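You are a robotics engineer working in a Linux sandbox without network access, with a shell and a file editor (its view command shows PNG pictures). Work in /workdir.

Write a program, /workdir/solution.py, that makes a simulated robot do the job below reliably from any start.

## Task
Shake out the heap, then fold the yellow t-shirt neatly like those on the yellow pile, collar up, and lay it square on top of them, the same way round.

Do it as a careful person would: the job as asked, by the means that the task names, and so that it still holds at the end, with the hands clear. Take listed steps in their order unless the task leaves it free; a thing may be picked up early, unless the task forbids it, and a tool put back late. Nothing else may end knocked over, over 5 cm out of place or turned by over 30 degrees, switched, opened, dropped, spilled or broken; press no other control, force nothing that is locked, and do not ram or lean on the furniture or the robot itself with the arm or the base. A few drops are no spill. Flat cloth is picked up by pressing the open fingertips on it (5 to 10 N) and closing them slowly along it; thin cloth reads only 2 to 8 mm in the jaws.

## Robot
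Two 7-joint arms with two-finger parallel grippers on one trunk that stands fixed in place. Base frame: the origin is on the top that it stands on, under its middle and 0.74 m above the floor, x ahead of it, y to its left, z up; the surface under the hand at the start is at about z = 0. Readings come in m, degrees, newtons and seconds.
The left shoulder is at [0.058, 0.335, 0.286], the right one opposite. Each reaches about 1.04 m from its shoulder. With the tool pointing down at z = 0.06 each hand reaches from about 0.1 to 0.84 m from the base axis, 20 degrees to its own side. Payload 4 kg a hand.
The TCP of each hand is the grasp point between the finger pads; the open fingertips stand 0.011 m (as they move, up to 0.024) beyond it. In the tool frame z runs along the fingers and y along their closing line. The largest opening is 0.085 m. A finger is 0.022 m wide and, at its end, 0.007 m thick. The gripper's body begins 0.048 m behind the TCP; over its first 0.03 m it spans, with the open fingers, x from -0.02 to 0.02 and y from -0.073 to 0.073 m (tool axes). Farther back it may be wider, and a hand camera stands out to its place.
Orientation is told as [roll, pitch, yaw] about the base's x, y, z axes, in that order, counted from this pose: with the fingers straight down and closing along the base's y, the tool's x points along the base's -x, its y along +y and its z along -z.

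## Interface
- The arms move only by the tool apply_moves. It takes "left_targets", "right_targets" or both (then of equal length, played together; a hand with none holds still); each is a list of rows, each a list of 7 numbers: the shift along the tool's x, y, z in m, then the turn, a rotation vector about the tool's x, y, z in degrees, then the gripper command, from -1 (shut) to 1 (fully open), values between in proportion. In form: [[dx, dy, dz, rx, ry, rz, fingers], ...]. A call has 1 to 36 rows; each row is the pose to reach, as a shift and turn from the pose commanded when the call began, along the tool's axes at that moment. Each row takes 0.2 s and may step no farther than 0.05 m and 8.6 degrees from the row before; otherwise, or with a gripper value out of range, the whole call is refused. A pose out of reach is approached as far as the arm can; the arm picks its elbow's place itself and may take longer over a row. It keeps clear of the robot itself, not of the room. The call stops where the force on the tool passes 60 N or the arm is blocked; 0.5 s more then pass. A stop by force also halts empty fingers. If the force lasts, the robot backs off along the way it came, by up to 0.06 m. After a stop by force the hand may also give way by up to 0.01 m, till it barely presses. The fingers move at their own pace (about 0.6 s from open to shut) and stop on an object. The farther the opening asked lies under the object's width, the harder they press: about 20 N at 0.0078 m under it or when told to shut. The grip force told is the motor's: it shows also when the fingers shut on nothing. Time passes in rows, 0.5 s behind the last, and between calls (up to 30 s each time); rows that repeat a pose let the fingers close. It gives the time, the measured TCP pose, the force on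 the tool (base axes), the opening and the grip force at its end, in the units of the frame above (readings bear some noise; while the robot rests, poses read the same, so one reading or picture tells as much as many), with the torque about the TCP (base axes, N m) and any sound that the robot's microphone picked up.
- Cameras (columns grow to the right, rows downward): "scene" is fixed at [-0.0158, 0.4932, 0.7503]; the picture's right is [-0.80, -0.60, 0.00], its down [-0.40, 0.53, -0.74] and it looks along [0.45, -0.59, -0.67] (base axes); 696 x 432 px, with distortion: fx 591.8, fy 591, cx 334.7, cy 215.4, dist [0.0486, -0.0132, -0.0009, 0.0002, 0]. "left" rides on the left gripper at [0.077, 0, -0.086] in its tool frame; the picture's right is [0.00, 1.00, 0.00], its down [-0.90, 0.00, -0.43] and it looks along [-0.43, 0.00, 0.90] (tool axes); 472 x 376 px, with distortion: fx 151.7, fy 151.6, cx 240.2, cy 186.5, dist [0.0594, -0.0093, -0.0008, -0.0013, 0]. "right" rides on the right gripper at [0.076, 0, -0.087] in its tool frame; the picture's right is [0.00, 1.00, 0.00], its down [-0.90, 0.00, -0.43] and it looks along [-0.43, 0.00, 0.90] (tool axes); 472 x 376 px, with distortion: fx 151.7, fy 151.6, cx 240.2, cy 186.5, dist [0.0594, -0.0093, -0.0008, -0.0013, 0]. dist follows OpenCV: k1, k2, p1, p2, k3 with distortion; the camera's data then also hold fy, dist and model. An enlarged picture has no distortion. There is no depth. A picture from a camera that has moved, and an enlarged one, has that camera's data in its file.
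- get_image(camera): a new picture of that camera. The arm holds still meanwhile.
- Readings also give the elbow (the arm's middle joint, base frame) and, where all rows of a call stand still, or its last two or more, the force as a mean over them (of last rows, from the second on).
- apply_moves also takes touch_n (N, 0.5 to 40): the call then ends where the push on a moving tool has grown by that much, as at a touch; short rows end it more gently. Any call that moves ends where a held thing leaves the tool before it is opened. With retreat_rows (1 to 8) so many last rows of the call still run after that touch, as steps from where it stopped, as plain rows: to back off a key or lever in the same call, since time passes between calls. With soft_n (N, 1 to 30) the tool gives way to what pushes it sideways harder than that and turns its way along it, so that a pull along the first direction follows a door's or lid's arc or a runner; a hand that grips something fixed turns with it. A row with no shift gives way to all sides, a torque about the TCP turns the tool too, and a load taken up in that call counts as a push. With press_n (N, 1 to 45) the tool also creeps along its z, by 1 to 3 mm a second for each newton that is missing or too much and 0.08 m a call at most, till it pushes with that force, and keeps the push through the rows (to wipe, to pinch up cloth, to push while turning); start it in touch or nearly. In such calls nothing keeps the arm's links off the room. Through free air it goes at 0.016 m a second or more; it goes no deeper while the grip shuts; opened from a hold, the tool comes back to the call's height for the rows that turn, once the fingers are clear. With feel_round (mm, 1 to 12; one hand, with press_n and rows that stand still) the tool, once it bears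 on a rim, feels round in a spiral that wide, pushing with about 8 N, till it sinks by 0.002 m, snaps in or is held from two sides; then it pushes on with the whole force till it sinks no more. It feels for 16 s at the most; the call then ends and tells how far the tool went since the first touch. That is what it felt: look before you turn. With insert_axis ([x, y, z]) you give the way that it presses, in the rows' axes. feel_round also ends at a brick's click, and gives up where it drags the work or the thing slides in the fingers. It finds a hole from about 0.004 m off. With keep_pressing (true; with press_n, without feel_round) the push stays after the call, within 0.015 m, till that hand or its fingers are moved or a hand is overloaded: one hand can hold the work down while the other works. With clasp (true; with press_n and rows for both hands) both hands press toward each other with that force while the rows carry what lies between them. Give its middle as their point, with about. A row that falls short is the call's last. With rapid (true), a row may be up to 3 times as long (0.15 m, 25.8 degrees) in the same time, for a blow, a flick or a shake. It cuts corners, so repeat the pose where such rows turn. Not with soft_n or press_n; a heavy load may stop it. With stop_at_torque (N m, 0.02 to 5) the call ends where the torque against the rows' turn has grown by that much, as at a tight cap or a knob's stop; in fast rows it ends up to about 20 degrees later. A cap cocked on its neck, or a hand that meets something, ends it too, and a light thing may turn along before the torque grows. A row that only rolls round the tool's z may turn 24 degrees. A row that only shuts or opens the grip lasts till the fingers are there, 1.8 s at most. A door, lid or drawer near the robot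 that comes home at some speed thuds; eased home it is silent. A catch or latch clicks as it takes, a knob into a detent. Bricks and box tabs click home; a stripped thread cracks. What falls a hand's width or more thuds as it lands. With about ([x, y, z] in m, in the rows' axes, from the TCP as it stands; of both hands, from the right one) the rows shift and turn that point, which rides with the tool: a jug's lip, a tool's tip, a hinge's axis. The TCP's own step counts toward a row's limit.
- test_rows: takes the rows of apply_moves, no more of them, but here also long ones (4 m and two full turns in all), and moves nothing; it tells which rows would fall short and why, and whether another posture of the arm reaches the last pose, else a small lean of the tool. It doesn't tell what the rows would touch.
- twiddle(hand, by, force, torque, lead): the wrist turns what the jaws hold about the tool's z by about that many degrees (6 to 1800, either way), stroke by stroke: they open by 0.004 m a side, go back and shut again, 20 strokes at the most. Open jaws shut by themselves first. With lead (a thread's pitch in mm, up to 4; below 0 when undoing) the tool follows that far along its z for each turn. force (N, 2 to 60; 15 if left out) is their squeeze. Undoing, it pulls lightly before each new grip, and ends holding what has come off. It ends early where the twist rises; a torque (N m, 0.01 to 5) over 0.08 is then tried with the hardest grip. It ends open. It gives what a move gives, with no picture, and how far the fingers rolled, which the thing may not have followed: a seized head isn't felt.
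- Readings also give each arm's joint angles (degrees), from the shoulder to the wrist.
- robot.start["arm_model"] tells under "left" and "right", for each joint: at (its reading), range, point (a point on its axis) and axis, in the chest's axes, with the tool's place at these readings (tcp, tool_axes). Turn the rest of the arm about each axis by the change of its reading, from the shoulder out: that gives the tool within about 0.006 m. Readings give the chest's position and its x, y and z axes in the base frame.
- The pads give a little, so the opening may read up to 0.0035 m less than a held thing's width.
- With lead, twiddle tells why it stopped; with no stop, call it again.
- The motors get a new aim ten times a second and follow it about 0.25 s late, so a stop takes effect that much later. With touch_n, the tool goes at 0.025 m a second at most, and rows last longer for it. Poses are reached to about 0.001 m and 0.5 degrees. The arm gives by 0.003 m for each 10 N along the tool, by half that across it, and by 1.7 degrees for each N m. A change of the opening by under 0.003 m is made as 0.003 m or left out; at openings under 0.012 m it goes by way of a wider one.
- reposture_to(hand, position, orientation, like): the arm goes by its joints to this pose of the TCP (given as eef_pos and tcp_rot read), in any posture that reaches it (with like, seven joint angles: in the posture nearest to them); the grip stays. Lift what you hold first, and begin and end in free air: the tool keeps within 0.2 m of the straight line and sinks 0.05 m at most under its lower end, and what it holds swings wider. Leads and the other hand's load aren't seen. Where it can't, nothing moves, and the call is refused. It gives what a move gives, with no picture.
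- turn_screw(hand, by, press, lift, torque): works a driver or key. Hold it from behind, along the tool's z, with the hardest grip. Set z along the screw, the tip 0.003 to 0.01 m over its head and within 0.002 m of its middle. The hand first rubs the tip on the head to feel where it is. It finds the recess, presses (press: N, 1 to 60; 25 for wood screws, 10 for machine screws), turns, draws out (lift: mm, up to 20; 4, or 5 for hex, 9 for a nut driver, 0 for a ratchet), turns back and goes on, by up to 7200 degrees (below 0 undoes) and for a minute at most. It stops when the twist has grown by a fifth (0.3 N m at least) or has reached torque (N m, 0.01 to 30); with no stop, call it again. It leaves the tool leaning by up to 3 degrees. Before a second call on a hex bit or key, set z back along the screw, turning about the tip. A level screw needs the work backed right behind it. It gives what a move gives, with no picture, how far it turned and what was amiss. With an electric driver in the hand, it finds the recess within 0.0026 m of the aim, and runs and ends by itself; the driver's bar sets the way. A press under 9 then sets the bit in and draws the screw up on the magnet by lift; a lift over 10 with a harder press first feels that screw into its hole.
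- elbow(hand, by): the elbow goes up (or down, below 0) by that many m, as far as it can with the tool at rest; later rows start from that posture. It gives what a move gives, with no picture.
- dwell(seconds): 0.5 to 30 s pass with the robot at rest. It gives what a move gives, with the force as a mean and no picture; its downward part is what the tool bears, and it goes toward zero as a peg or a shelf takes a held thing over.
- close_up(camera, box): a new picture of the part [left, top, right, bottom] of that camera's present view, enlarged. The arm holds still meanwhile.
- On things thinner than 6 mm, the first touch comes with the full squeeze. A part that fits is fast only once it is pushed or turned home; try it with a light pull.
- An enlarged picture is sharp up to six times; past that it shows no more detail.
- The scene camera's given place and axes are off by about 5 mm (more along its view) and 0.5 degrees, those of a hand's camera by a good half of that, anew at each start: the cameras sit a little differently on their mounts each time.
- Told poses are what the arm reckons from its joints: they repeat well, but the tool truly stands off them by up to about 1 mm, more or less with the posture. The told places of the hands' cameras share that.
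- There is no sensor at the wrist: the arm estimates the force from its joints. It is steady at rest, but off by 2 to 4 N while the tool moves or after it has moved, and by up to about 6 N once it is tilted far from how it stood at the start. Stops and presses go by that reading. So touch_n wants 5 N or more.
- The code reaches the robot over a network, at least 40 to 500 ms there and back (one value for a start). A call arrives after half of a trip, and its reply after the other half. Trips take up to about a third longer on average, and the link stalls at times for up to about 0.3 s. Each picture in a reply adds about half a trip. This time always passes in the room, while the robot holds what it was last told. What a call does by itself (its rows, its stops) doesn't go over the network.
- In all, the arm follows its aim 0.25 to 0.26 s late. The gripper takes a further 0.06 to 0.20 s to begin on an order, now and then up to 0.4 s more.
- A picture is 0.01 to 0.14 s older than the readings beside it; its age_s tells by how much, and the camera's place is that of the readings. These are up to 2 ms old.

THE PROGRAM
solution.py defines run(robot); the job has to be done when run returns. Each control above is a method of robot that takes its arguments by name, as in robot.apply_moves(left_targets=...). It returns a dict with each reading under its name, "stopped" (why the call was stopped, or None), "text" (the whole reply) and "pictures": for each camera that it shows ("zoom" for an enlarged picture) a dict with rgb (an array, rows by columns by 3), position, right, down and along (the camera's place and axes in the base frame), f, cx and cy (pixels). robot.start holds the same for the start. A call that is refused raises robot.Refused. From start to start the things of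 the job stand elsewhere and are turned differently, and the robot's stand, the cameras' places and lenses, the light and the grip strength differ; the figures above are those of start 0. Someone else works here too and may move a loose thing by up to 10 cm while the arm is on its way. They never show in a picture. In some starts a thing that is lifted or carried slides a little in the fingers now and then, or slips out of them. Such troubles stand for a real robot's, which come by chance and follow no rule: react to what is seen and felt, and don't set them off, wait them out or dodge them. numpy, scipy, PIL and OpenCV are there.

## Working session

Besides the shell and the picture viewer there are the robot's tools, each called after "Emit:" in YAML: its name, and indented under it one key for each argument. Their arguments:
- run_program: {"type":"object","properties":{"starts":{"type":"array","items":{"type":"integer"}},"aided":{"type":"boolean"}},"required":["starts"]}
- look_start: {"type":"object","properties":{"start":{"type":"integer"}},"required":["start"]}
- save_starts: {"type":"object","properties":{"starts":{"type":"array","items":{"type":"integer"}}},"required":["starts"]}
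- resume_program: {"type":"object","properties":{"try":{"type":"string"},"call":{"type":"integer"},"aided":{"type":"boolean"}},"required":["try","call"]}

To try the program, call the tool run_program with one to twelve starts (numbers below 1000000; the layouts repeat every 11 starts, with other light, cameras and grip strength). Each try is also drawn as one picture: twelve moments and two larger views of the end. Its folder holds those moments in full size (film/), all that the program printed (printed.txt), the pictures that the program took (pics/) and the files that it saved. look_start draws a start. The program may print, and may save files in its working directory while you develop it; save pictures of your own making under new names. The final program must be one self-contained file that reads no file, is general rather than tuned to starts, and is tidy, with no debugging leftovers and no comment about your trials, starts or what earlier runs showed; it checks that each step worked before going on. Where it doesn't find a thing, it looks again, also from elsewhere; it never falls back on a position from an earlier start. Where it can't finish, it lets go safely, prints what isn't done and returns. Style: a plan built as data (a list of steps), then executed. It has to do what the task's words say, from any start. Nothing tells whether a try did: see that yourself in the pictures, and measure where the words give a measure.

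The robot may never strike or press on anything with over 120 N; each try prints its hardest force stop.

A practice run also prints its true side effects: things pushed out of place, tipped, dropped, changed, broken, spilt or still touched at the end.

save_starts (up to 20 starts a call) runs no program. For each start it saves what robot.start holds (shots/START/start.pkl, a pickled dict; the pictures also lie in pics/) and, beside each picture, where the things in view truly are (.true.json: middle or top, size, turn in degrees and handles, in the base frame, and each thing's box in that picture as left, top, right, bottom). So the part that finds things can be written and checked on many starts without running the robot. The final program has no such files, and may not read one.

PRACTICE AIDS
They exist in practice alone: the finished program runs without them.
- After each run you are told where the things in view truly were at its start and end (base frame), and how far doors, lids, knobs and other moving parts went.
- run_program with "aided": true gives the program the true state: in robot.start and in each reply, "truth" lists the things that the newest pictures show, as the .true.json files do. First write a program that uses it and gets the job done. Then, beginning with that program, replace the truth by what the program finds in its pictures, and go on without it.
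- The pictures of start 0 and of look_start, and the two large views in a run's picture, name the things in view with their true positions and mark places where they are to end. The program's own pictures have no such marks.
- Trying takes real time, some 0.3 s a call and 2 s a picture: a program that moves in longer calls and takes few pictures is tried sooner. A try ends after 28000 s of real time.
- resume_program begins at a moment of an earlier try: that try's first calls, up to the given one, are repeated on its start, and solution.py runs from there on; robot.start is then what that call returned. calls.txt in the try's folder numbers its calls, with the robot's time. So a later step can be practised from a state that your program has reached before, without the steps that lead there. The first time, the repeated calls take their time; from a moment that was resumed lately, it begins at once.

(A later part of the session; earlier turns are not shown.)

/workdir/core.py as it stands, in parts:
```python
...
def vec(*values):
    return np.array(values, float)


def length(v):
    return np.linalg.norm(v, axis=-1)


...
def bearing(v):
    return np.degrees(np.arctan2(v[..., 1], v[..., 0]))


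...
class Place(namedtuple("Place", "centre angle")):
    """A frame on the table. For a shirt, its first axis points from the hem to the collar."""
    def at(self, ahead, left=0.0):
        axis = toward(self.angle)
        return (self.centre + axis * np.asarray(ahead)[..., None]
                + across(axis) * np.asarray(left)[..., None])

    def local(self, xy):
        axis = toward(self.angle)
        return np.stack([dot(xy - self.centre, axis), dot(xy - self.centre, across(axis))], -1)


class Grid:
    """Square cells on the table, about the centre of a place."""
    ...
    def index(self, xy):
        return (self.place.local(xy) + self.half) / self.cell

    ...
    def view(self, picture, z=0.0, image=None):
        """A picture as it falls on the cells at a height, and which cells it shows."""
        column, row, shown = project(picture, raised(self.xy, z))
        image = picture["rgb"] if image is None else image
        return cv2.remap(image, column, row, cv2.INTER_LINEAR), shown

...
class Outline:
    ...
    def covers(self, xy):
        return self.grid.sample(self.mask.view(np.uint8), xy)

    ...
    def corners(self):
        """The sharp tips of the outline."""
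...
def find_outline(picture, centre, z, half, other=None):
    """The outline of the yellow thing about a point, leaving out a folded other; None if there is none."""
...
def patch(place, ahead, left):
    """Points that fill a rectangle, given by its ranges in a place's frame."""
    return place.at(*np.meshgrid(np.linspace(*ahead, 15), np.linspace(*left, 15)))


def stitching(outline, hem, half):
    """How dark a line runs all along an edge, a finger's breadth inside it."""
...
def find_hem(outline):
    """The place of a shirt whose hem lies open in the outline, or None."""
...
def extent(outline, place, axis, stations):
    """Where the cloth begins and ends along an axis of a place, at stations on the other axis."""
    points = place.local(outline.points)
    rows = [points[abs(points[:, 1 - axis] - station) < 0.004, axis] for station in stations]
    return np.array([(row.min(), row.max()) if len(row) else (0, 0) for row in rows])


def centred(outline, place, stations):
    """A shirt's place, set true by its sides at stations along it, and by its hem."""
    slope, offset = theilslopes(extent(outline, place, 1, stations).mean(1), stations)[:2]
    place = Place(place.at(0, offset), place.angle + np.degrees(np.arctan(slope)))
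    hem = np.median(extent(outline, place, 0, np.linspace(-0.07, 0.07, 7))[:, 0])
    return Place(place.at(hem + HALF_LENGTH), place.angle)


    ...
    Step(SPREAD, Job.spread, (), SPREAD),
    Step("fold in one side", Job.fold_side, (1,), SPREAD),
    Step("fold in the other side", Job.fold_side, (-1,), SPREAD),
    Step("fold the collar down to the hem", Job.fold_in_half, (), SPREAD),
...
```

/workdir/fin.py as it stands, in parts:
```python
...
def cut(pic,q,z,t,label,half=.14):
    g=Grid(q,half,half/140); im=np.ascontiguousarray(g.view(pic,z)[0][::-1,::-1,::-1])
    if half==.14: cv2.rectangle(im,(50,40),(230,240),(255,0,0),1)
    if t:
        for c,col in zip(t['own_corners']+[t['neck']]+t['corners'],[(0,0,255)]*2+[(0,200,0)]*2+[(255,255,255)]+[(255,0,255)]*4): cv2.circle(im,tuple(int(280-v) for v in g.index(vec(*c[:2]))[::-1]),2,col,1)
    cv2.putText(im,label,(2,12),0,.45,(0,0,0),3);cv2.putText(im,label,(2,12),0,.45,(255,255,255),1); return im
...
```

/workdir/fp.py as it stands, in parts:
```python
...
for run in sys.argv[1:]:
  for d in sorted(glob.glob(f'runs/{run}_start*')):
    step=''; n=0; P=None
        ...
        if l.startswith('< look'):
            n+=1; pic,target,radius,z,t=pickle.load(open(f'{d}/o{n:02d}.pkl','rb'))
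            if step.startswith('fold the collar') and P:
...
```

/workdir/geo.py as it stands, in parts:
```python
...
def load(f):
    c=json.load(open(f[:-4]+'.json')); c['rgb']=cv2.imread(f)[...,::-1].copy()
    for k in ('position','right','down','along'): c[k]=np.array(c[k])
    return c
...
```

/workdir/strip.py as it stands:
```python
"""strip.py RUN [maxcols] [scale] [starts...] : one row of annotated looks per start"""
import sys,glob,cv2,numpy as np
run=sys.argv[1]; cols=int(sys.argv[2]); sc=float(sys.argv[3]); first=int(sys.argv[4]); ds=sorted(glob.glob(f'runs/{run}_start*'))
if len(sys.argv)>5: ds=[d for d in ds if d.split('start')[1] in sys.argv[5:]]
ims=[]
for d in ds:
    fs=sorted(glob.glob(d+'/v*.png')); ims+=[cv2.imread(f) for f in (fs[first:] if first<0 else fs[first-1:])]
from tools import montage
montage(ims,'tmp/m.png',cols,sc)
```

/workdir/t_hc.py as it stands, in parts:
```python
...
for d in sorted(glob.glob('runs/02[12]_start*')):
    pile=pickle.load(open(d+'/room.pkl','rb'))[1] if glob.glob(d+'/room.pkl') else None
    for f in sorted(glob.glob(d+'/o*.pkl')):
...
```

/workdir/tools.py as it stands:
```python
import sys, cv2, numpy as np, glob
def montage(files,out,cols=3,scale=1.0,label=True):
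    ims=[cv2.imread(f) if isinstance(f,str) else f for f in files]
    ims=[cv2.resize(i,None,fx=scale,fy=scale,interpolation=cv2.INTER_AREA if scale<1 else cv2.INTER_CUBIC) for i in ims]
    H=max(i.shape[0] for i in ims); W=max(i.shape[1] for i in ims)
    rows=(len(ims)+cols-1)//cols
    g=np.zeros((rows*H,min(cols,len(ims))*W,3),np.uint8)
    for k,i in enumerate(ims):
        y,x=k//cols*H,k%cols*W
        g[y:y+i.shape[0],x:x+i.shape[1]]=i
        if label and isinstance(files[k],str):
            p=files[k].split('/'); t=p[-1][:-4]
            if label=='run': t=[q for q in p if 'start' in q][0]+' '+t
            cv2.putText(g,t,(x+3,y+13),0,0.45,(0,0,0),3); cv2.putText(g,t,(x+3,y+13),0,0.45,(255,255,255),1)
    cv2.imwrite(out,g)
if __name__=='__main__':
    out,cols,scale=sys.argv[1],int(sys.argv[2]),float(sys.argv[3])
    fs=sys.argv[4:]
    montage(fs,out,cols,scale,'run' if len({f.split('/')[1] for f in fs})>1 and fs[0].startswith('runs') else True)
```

View /workdir/tmp/m.png

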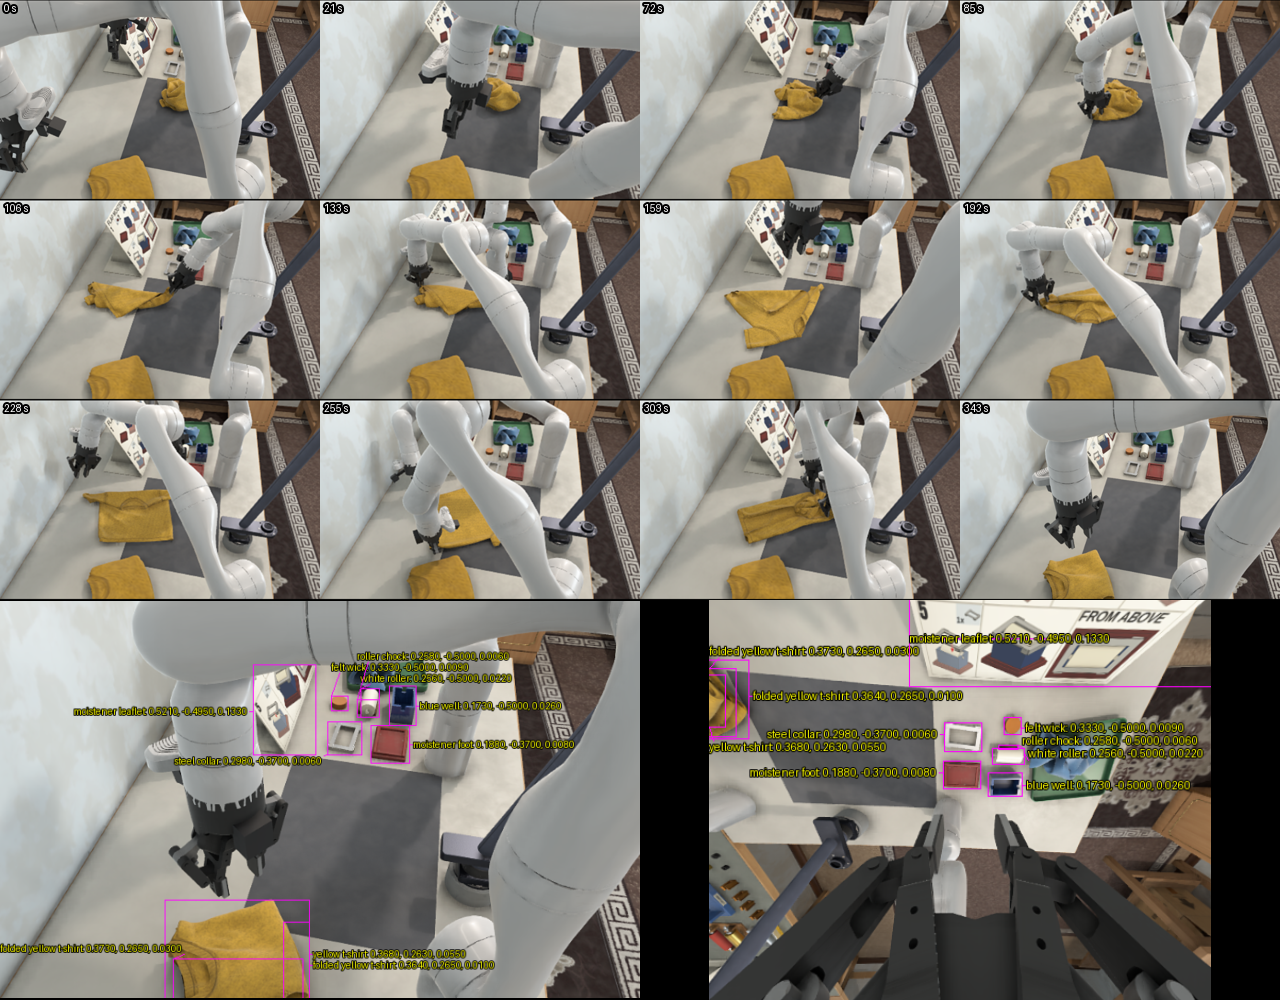

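```bash
cd /workdir; export OMP_NUM_THREADS=1; python3 fp.py 023
```

```text
(no output)
```

View /workdir/tmp/m.png

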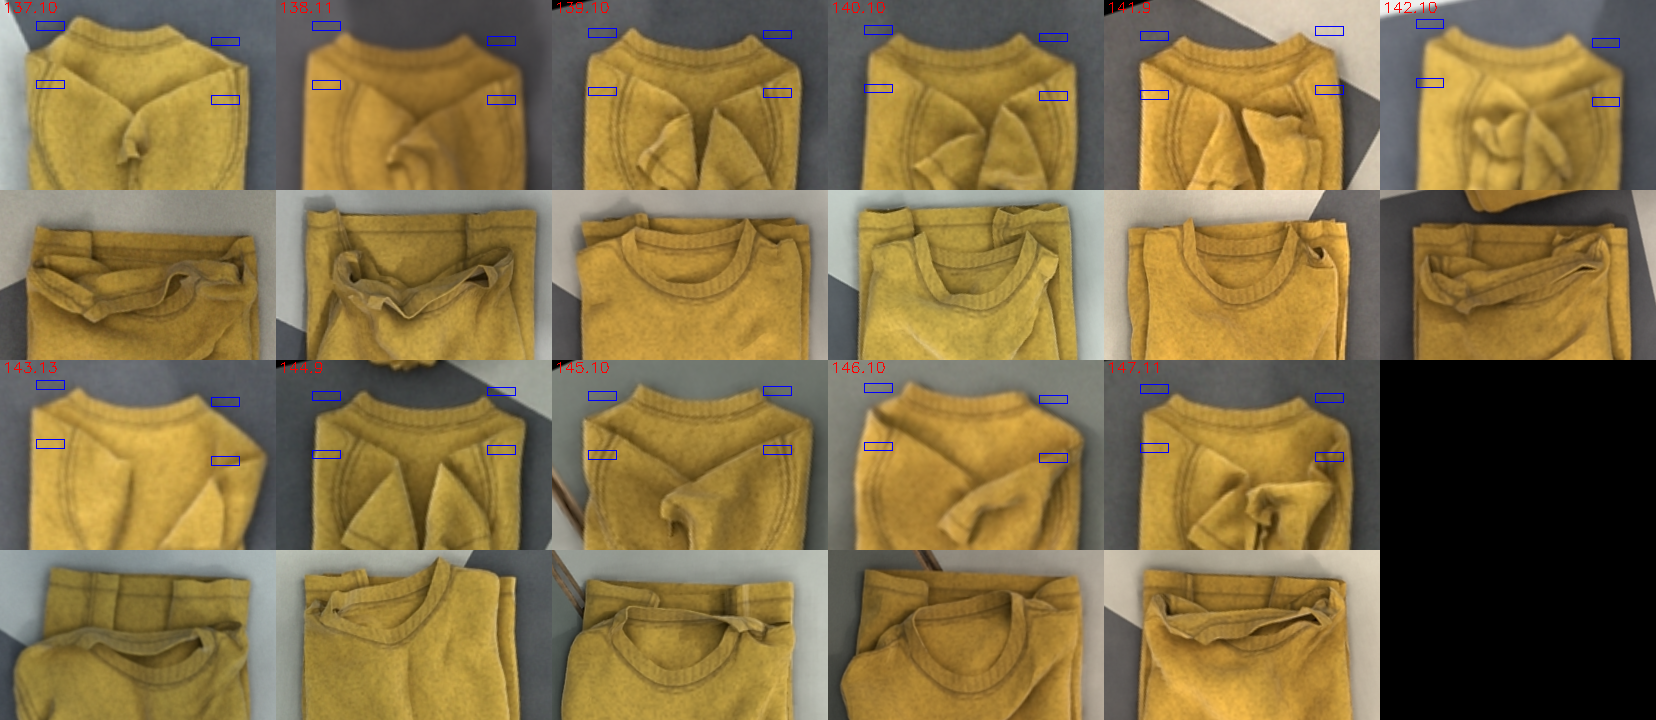

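```bash
cd /workdir; for k in 137 138 139 140 141 142 143 144 145 146 147; do echo "-- $k"; awk '/== STEP fold the collar/{f=1;next} /== STEP/{if(f)exit} f' runs/023_start$k/log.txt | grep press_n | sed -E 's/J\[[^]]*\]//g; s/e0\.[0-9]+//g' | cut -c1-200; done; cat lg.py
```

```text
-- 137
  #113 apply 11 {'press_n': 7} t307.4 (24s)  l [0.32,-0.151,0.029] F[0,-2,7] w0.0057   | r [0.447,-0.226,0.029] F[-2,0,7] w0.0034   |
-- 138
  #147 apply 11 {'press_n': 7} t351.2 (21s)  l [0.19,-0.061,0.027] F[-1,2,7] w0.0008   | r [0.244,-0.193,0.029] F[-1,-2,7] w0.0028   |
  #149 apply 11 {'press_n': 7} t355.6 (25s)  l [0.197,-0.056,0.026] F[-1,0,5] w0.0031   | r [0.245,-0.193,0.029] F[-2,-2,7] w0.0028   |
-- 139
  #124 apply 11 {'press_n': 7} t305.4 (30s)  l [0.184,-0.092,0.029] F[-2,-3,7] w0.0032   | r [0.264,-0.215,0.029] F[-2,0,8] w0.0036   |
-- 140
  #143 apply 11 {'press_n': 7} t317.3 (27s)  l [0.163,-0.057,0.026] F[-3,-3,7] w0.0023   | r [0.233,-0.182,0.029] F[-2,-1,7] w0.0021   |
-- 141
  #120 apply 11 {'press_n': 7} t268.1 (24s)  l [0.402,0.412,0.027] F[1,0,6] w0.0048   | r [0.279,0.341,0.028] F[-2,1,6] w0.0065   |
-- 142
  #153 apply 11 {'press_n': 7} t320.4 (26s)  l [0.167,-0.19,0.028] F[2,1,7] w0.0   | r [0.304,-0.234,0.027] F[0,-2,7] w0.0038   |
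  #155 apply 11 {'press_n': 7} t325.2 (34s)  l [0.169,-0.181,0.028] F[1,1,8] w0.0059   | r [0.304,-0.234,0.027] F[0,-2,7] w0.0038   |
-- 143
  #167 apply 11 {'press_n': 7} t379.6 (26s)  l [0.232,-0.11,0.027] F[1,1,7] w0.0033   | r [0.296,-0.239,0.029] F[-1,0,8] w0.0033   |
-- 144
  #134 apply 11 {'press_n': 7} t282.7 (27s)  l [0.379,0.387,0.029] F[-2,2,8] w0.0032   | r [0.257,0.314,0.028] F[-1,2,6] w0.004   |
-- 145
  #127 apply 11 {'press_n': 7} t332.0 (29s)  l [0.521,0.281,0.028] F[0,2,8] w0.002   | r [0.381,0.254,0.028] F[0,0,7] w0.004   |
-- 146
  #126 apply 11 {'press_n': 7} t295.7 (24s)  l [0.545,0.314,0.028] F[0,2,7] w0.0017   | r [0.402,0.288,0.029] F[-1,2,7] w0.0041   |
-- 147
  #126 apply 11 {'press_n': 7} t297.0 (27s)  l [0.21,-0.118,0.028] F[-2,1,6] w0.0   | r [0.279,-0.245,0.03] F[-1,0,8] w0.0032   |
  #128 apply 11 {'press_n': 7} t301.2 (28s)  l [0.216,-0.113,0.028] F[-2,-1,6] w0.0029   | r [0.279,-0.245,0.03] F[-1,1,8] w0.0032   |
"""lg.py RUN_START from to : compact log"""
import sys,re
f=open(f'runs/{sys.argv[1]}/log.txt').read().split('\n')[int(sys.argv[2])-1:int(sys.argv[3])]
for l in f:
    l=re.sub(r' F\[[^\]]*\]| \(\d+s\)| e\d\.\d\d','',l); l=re.sub(r"'by': (\d\.\d\d\d)\d*",r'\1',l); l=l.replace('hand out of reach, approached as far as the arm can','OOR').replace(', ',','); l=re.sub(r'(?<![\d.])0\.','.',l); l=re.sub(r'(\d)\.0(?=[,\]])',r'\1',l)
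    print(l[:int(sys.argv[4]) if len(sys.argv)>4 else 210])
```

```bash
cd /workdir; export OMP_NUM_THREADS=1; cat > t_neck.py <<'E'
import sys,glob,pickle,re
from core import *
from tools import montage
def states(run):
  for d in sorted(glob.glob(f'runs/{run}_start*')):
    step=''; n=0; seq=[]; place=None
    if not glob.glob(d+'/room.pkl'): continue
    pile=pickle.load(open(d+'/room.pkl','rb'))[1]
    for l in open(d+'/log.txt'):
        if l.startswith('== STEP'):
            step=l[8:]
            if step.startswith('fold in one'): seq=[n]
        if l.startswith('< look'):
            n+=1
            if step.startswith('fold in'): seq.append(n)
            if step.startswith('fold in the other'):
                out=[]
                for m in seq:
                    pic,target,radius,z,t=pickle.load(open(f'{d}/o{m:02d}.pkl','rb')); out.append((find_outline(pic,target,z,radius+.1,pile),t))
                yield d[-3:]+'.'+str(seq[0]),out
def collar_offset(outline,place):
    st=np.arange(-0.09,0.0901,0.002); u=extent(outline,place,0,st)[:,1]
    s=np.arange(-0.018,0.0181,0.001); f=lambda x:np.interp(s+x,st,u)+np.interp(s-x,st,u)
    return s[np.argmax(2*f(.048)-f(.025)-f(.072))]
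if __name__=='__main__':
  ims=[]
  for name,out in states(sys.argv[1]):
    o,t=out[0]; place=centred(o,find_hem(o),np.linspace(-0.17,-0.06,9)); row=[]
    for o,t in out:
        row.append((np.round(place.local(vec(*t['neck'][:2]))*1000).astype(int).tolist(),round(collar_offset(o,place)*1000)))
        g=Grid(place,.25,.0018); im=np.ascontiguousarray(g.view(o.picture,.005)[0][::-1,::-1,::-1])
        px=lambda xy:tuple(int(len(im)-1-v) for v in g.index(xy)[::-1])
        for v in (0,.085,-.085): cv2.line(im,px(place.at(-.24,v)),px(place.at(.24,v)),(255,0,0),1)
        cv2.putText(im,name,(2,12),0,.5,(0,0,255),1); ims.append(im)
    o=out[-1][0]; print(name,row,'edges',np.round(extent(o,place,1,[-.17,0,.1,.14])*1000).astype(int).tolist())
  montage(ims,'tmp/m.png',6,1)
E
python3 t_neck.py 023
```

```text
137.8 [([187, 13], -8), ([185, 15], -3), ([185, 12], 0)] edges [[-92, 80], [-94, 86], [-87, 85], [-86, 87]]
138.9 [([176, 11], 9), ([175, 12], 18), ([174, 13], 12)] edges [[-98, 87], [-91, 92], [-87, 91], [-83, 91]]
139.8 [([188, -2], 0), ([187, 0], 18), ([185, -2], 18)] edges [[-88, 91], [-84, 88], [-85, 86], [-88, 85]]
140.8 [([180, 6], 2), ([176, 9], 18), ([174, 8], 18)] edges [[-90, 81], [-85, 86], [-89, 79], [-88, 78]]
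141.7 [([187, -1], -4), ([186, 0], 18), ([184, -2], 16)] edges [[-91, 84], [-86, 80], [-85, 77], [-84, 76]]
142.8 [([183, 7], 4), ([180, 8], 18), ([180, 7], 18)] edges [[-92, 83], [-86, 83], [-82, 79], [-83, 76]]
143.11 [([169, 9], 6), ([166, 12], 8), ([163, 9], 4)] edges [[-91, 67], [-87, 83], [-93, 88], [-91, 89]]
144.7 [([180, -2], 0), ([179, 0], 2), ([178, -4], -18)] edges [[-87, 84], [-81, 86], [-80, 83], [-80, 83]]
145.8 [([184, 7], 3), ([183, 7], 5), ([179, 6], 3)] edges [[-94, 77], [-86, 89], [-85, 88], [-87, 93]]
146.8 [([189, 1], -4), ([189, 0], 18), ([187, 0], 18)] edges [[-92, 82], [-91, 88], [-95, 85], [-94, 84]]
146.19 [([176, -5], -2), ([174, -5], 18), ([171, -8], -18)] edges [[-88, 79], [-85, 83], [-85, 84], [-84, 86]]
147.9 [([191, 8], 4), ([188, 12], 14), ([186, 11], 16)] edges [[-97, 67], [-92, 79], [-89, 83], [-89, 80]]
```

View /workdir/tmp/m.png

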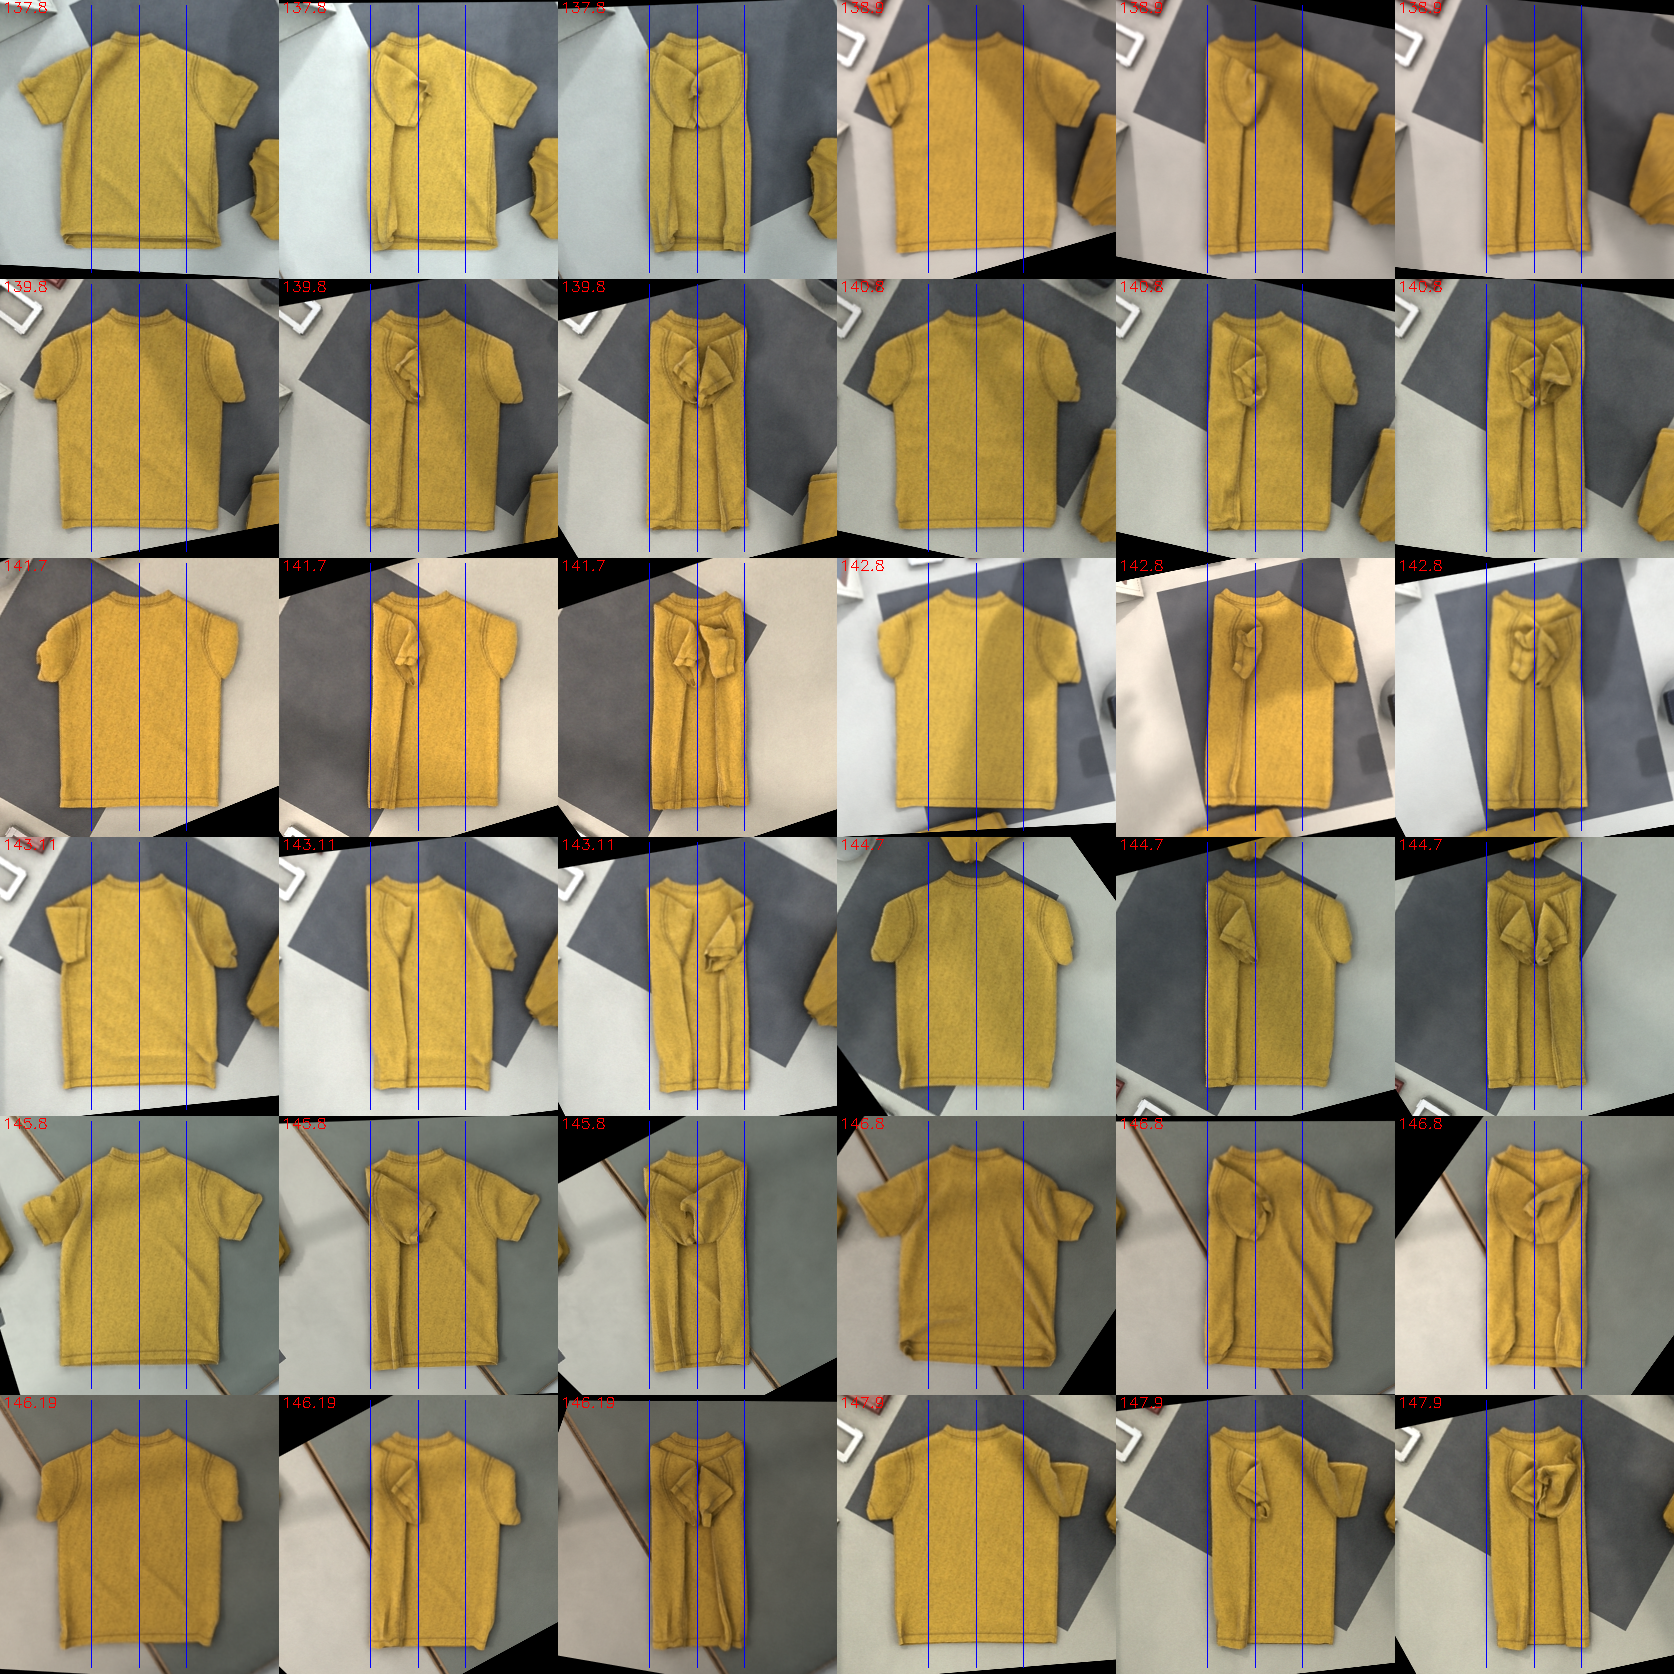

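```bash
cd /workdir; export OMP_NUM_THREADS=1; python3 strip.py 023 8 0.7 3 149 143
```

```text
(no output)
```

View /workdir/tmp/m.png

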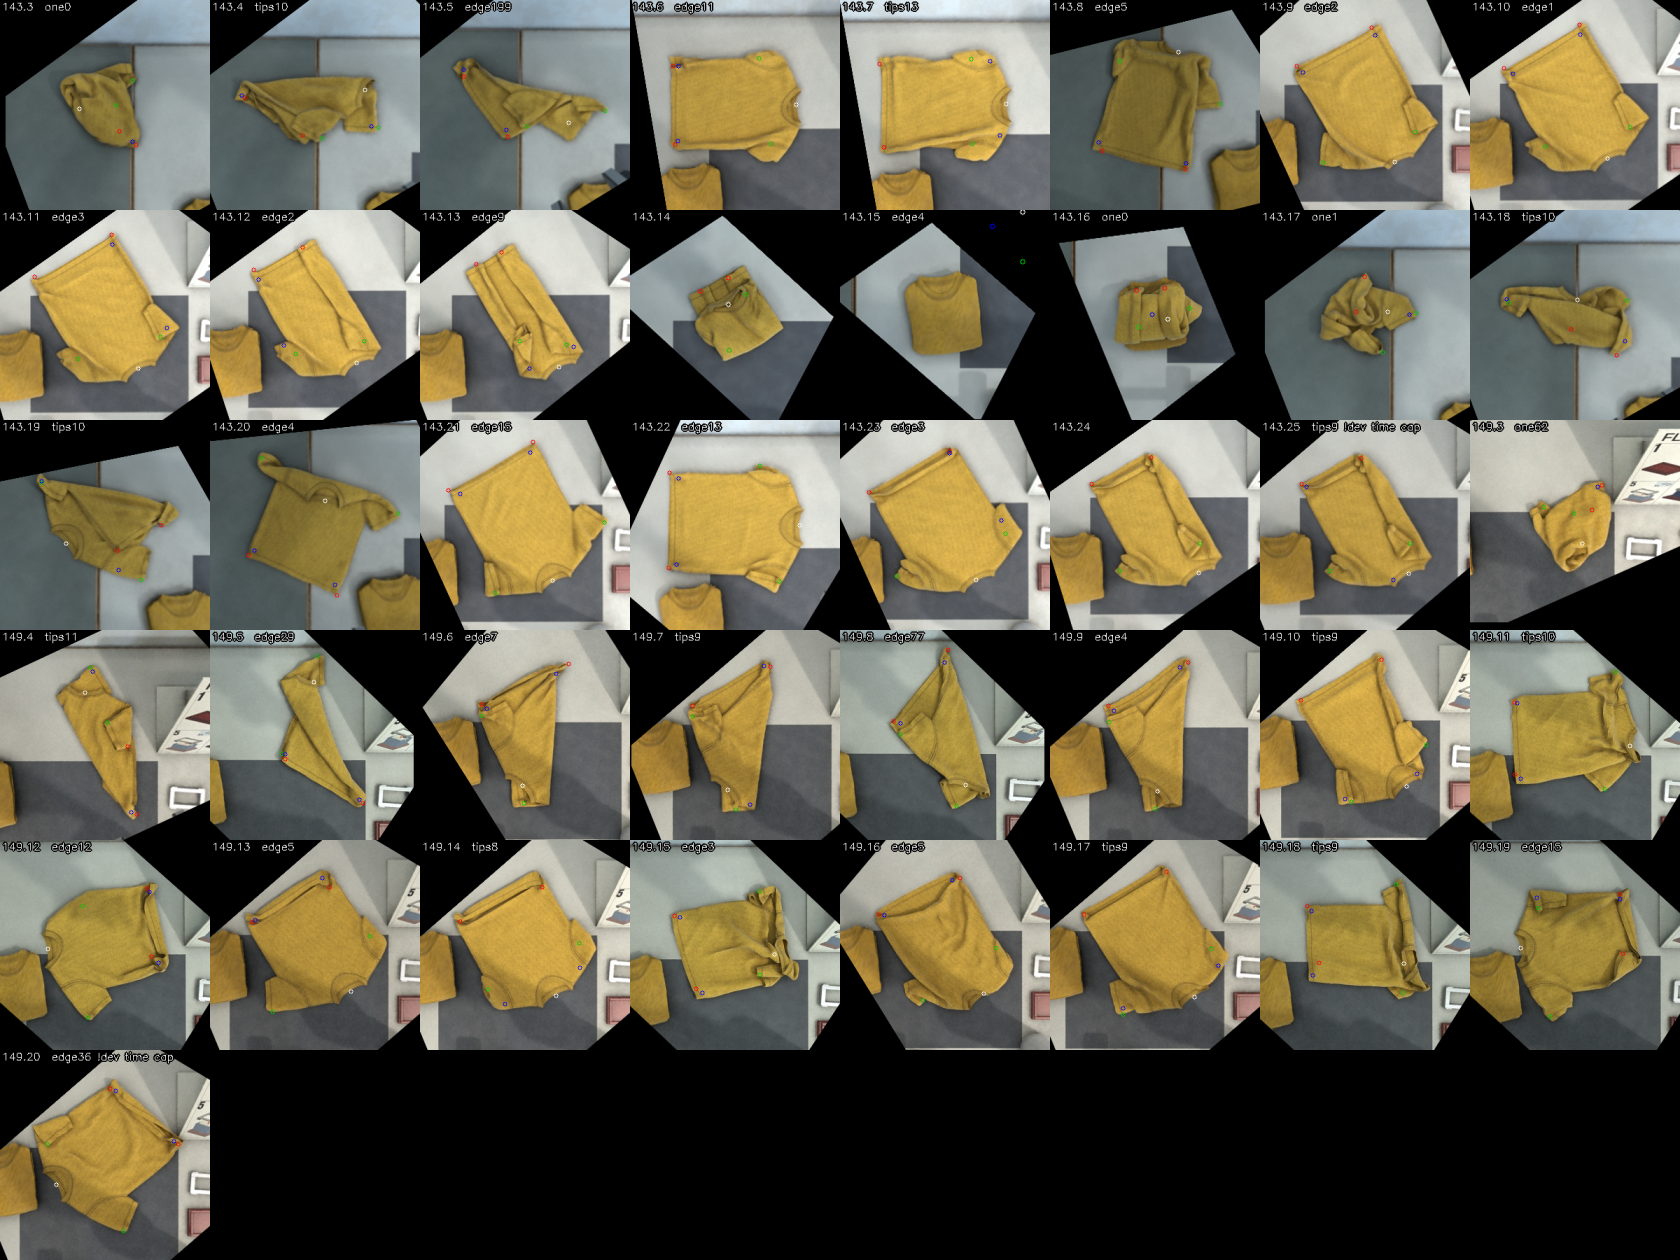

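```bash
cd /workdir; export OMP_NUM_THREADS=1; grep -h -E "wall|tall|trunk" runs/023_start*/log.txt | awk '{print $1, ($1=="strain"? $2" "$3" "$4 : $5" "$6" "$7)}' | sort | uniq -c | sort -k4,4 -k3,3nr | head -70; python3 - <<'E'
import pickle
from core import *
d='runs/023_start149'; pile=pickle.load(open(d+'/room.pkl','rb'))[1]
ims=[]
for n in (11,18):
    pic,target,radius,z,t=pickle.load(open(f'{d}/o{n:02d}.pkl','rb')); o=find_outline(pic,target,z,radius+.1,pile)
    print(n,np.round(o.corners(),3).tolist(),t['own_corners'])
    for a,b in itertools.permutations(o.corners(),2):
        half=length(a-b)/2
        if .1<half<.17:
            hem = Place((a + b) / 2, bearing(a - b) - 90)
            print(' ',round(half,3),2 * (1 - o.covers(patch(hem, (0.015, 0.15), (0.012 - half, half - 0.012))).mean()),o.covers(patch(hem, (-0.045, -0.018), (-half, half))).mean(),stitching(o,hem,half))
E
```

```text
      1 #295 'right', 'by': 0.01070646546239562}
      1 #309 'right', 'by': 0.011115140319467032}
      1 #277 (5s) ['hardest press
      1 #279 (20s) ['hardest press
      1 #280 (7s) ['hardest press
      1 #282 (26s) ['hardest press
      1 #283 (9s) ['hardest press
      1 #284 (4s) ['hardest press
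      1 #285 (2s) ['hardest press
      1 #288 (6s) ['hardest press
      1 #290 (19s) ['hardest press
      1 #291 (5s) ['hardest press
      1 #292 (5s) ['hardest press
      1 #294 (7s) ['hardest press
      1 #296 (6s) ['hardest press
      1 #297 (15s) ['hardest press
      1 #298 (6s) ['hardest press
      1 #299 (6s) ['hardest press
      1 #300 (3s) ['hardest press
      1 #303 (1s) ['hardest press
      1 #306 (6s) ['hardest press
      1 #308 (19s) ['hardest press
      1 #310 (5s) ['hardest press
      1 #311 (5s) ['hardest press
      1 #312 (4s) ['hardest press
      1 #314 (21s) ['hardest press
      1 #272 (10s) ['the right
      1 #273 (5s) ['the right
      1 #274 (8s) ['the right
      1 #278 7} t622.6 (26s)
      1 #281 True} t629.4 (16s)
      1 #289 7} t652.4 (30s)
      1 #293 True} t661.1 (13s)
      1 #307 7} t686.2 (15s)
      1 #313 True} t697.6 (14s)
      1 strain 2.7 tall 185
      1 strain 2.3 tall 179
      1 strain 2.3 tall 183
      1 strain 2.1 tall 183
      1 strain 1.9 tall 185
      1 strain 1.7 tall 179
      1 strain 1.6 tall 137
      1 strain 1.5 tall 179
      1 drift 13.5 trunk 68
      1 drift 12.6 trunk 68
      1 drift 7.4 trunk 68
      1 drift 7.2 trunk 68
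      1 drift 4.4 trunk 84
      1 drift 4.3 trunk 84
      2 drift 3.2 trunk 84
      1 drift 2.5 trunk 83
      1 drift 10.3 wall 210
      1 drift 10.2 wall 210
      2 drift 8.7 wall 210
      1 drift 5.8 wall 210
      1 drift 5.7 wall 210
      1 drift 5.6 wall 210
      1 drift 5.4 wall 210
      1 drift 4.8 wall 210
      1 strain 3.9 wall 148
      2 drift 3.8 wall 210
      1 drift 3.3 wall 210
      1 strain 1.8 wall 201
      2 strain 1.7 wall 201
11 [[0.385, -0.254], [0.617, -0.11], [0.555, 0.112], [0.317, 0.096], [0.297, -0.14], [0.639, -0.184], [0.471, -0.242]] [[0.344, 0.103, 0.002], [0.549, 0.106, 0.002], [0.637, -0.182, 0.021], [0.302, -0.152, 0.004]]
  0.137 0.04444444444444451 0.619341082348263 -0.0
  0.132 0.11154586719208637 0.0 0.0032892227
  0.137 1.5445229869977841 0.8101175165653128 0.0
  0.115 0.11630695538550606 0.0 -0.0
  0.161 0.8292256620351519 0.7325177174119704 -0.0
  0.115 2.0 0.8676931243430055 -0.0
  0.119 0.0016825258093495776 0.0 0.11616182
  0.154 2.0 0.8723291409195422 -0.0
  0.119 2.0 0.9972773052263564 0.0
  0.118 0.15862917887136296 0.0 -0.0
  0.161 0.5155555555555555 0.9244850506595205 -0.0
  0.118 2.0 0.7601313100562904 0.0
  0.101 0.012136163486565321 0.2695732110062677 -0.0
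  0.132 2.0 0.9178069426836863 0.0
  0.154 0.0884708000465626 0.0 0.005083561
  0.101 1.803082070058199 0.9333333333333333 -0.0
18 [[0.326, -0.274], [0.634, -0.192], [0.552, 0.074], [0.598, -0.144], [0.35, 0.068], [0.296, -0.186]] [[0.396, 0.039, 0.004], [0.558, 0.072, 0.006], [0.62, -0.181, 0.016], [0.309, -0.201, 0.001]]
  0.159 0.3312585027448096 0.0 -0.014353752
  0.151 0.21921762366818087 0.4308814204160795 -0.0
  0.159 2.0 0.9216127611937823 0.0
  0.139 0.2049803852227423 0.0 0.0
  0.169 1.5675110749232188 0.7724781197993549 -0.0
  0.139 2.0 0.7064895647647013 0.0
  0.111 2.0 0.8678974771523305 -0.0
  0.101 0.0 0.0 0.08269501
  0.151 1.741828028497722 0.8316515766808159 0.0
  0.111 0.10799386576627357 0.0 0.0
  0.163 0.37416993275638366 0.6228255650111195 0.0
  0.152 1.1868117328537662 0.7359368583678243 0.0
  0.101 2.0 1.0 -0.0
  0.163 1.28685040995154 0.9053146244190028 -0.0
  0.13 0.040435001898036615 0.0 -0.00011777878
  0.169 0.5254307847148678 0.6128024195937632 -0.0
  0.152 0.46043675139784157 0.9435612125075513 -0.0
  0.13 2.0 0.9552966207091486 0.0
```

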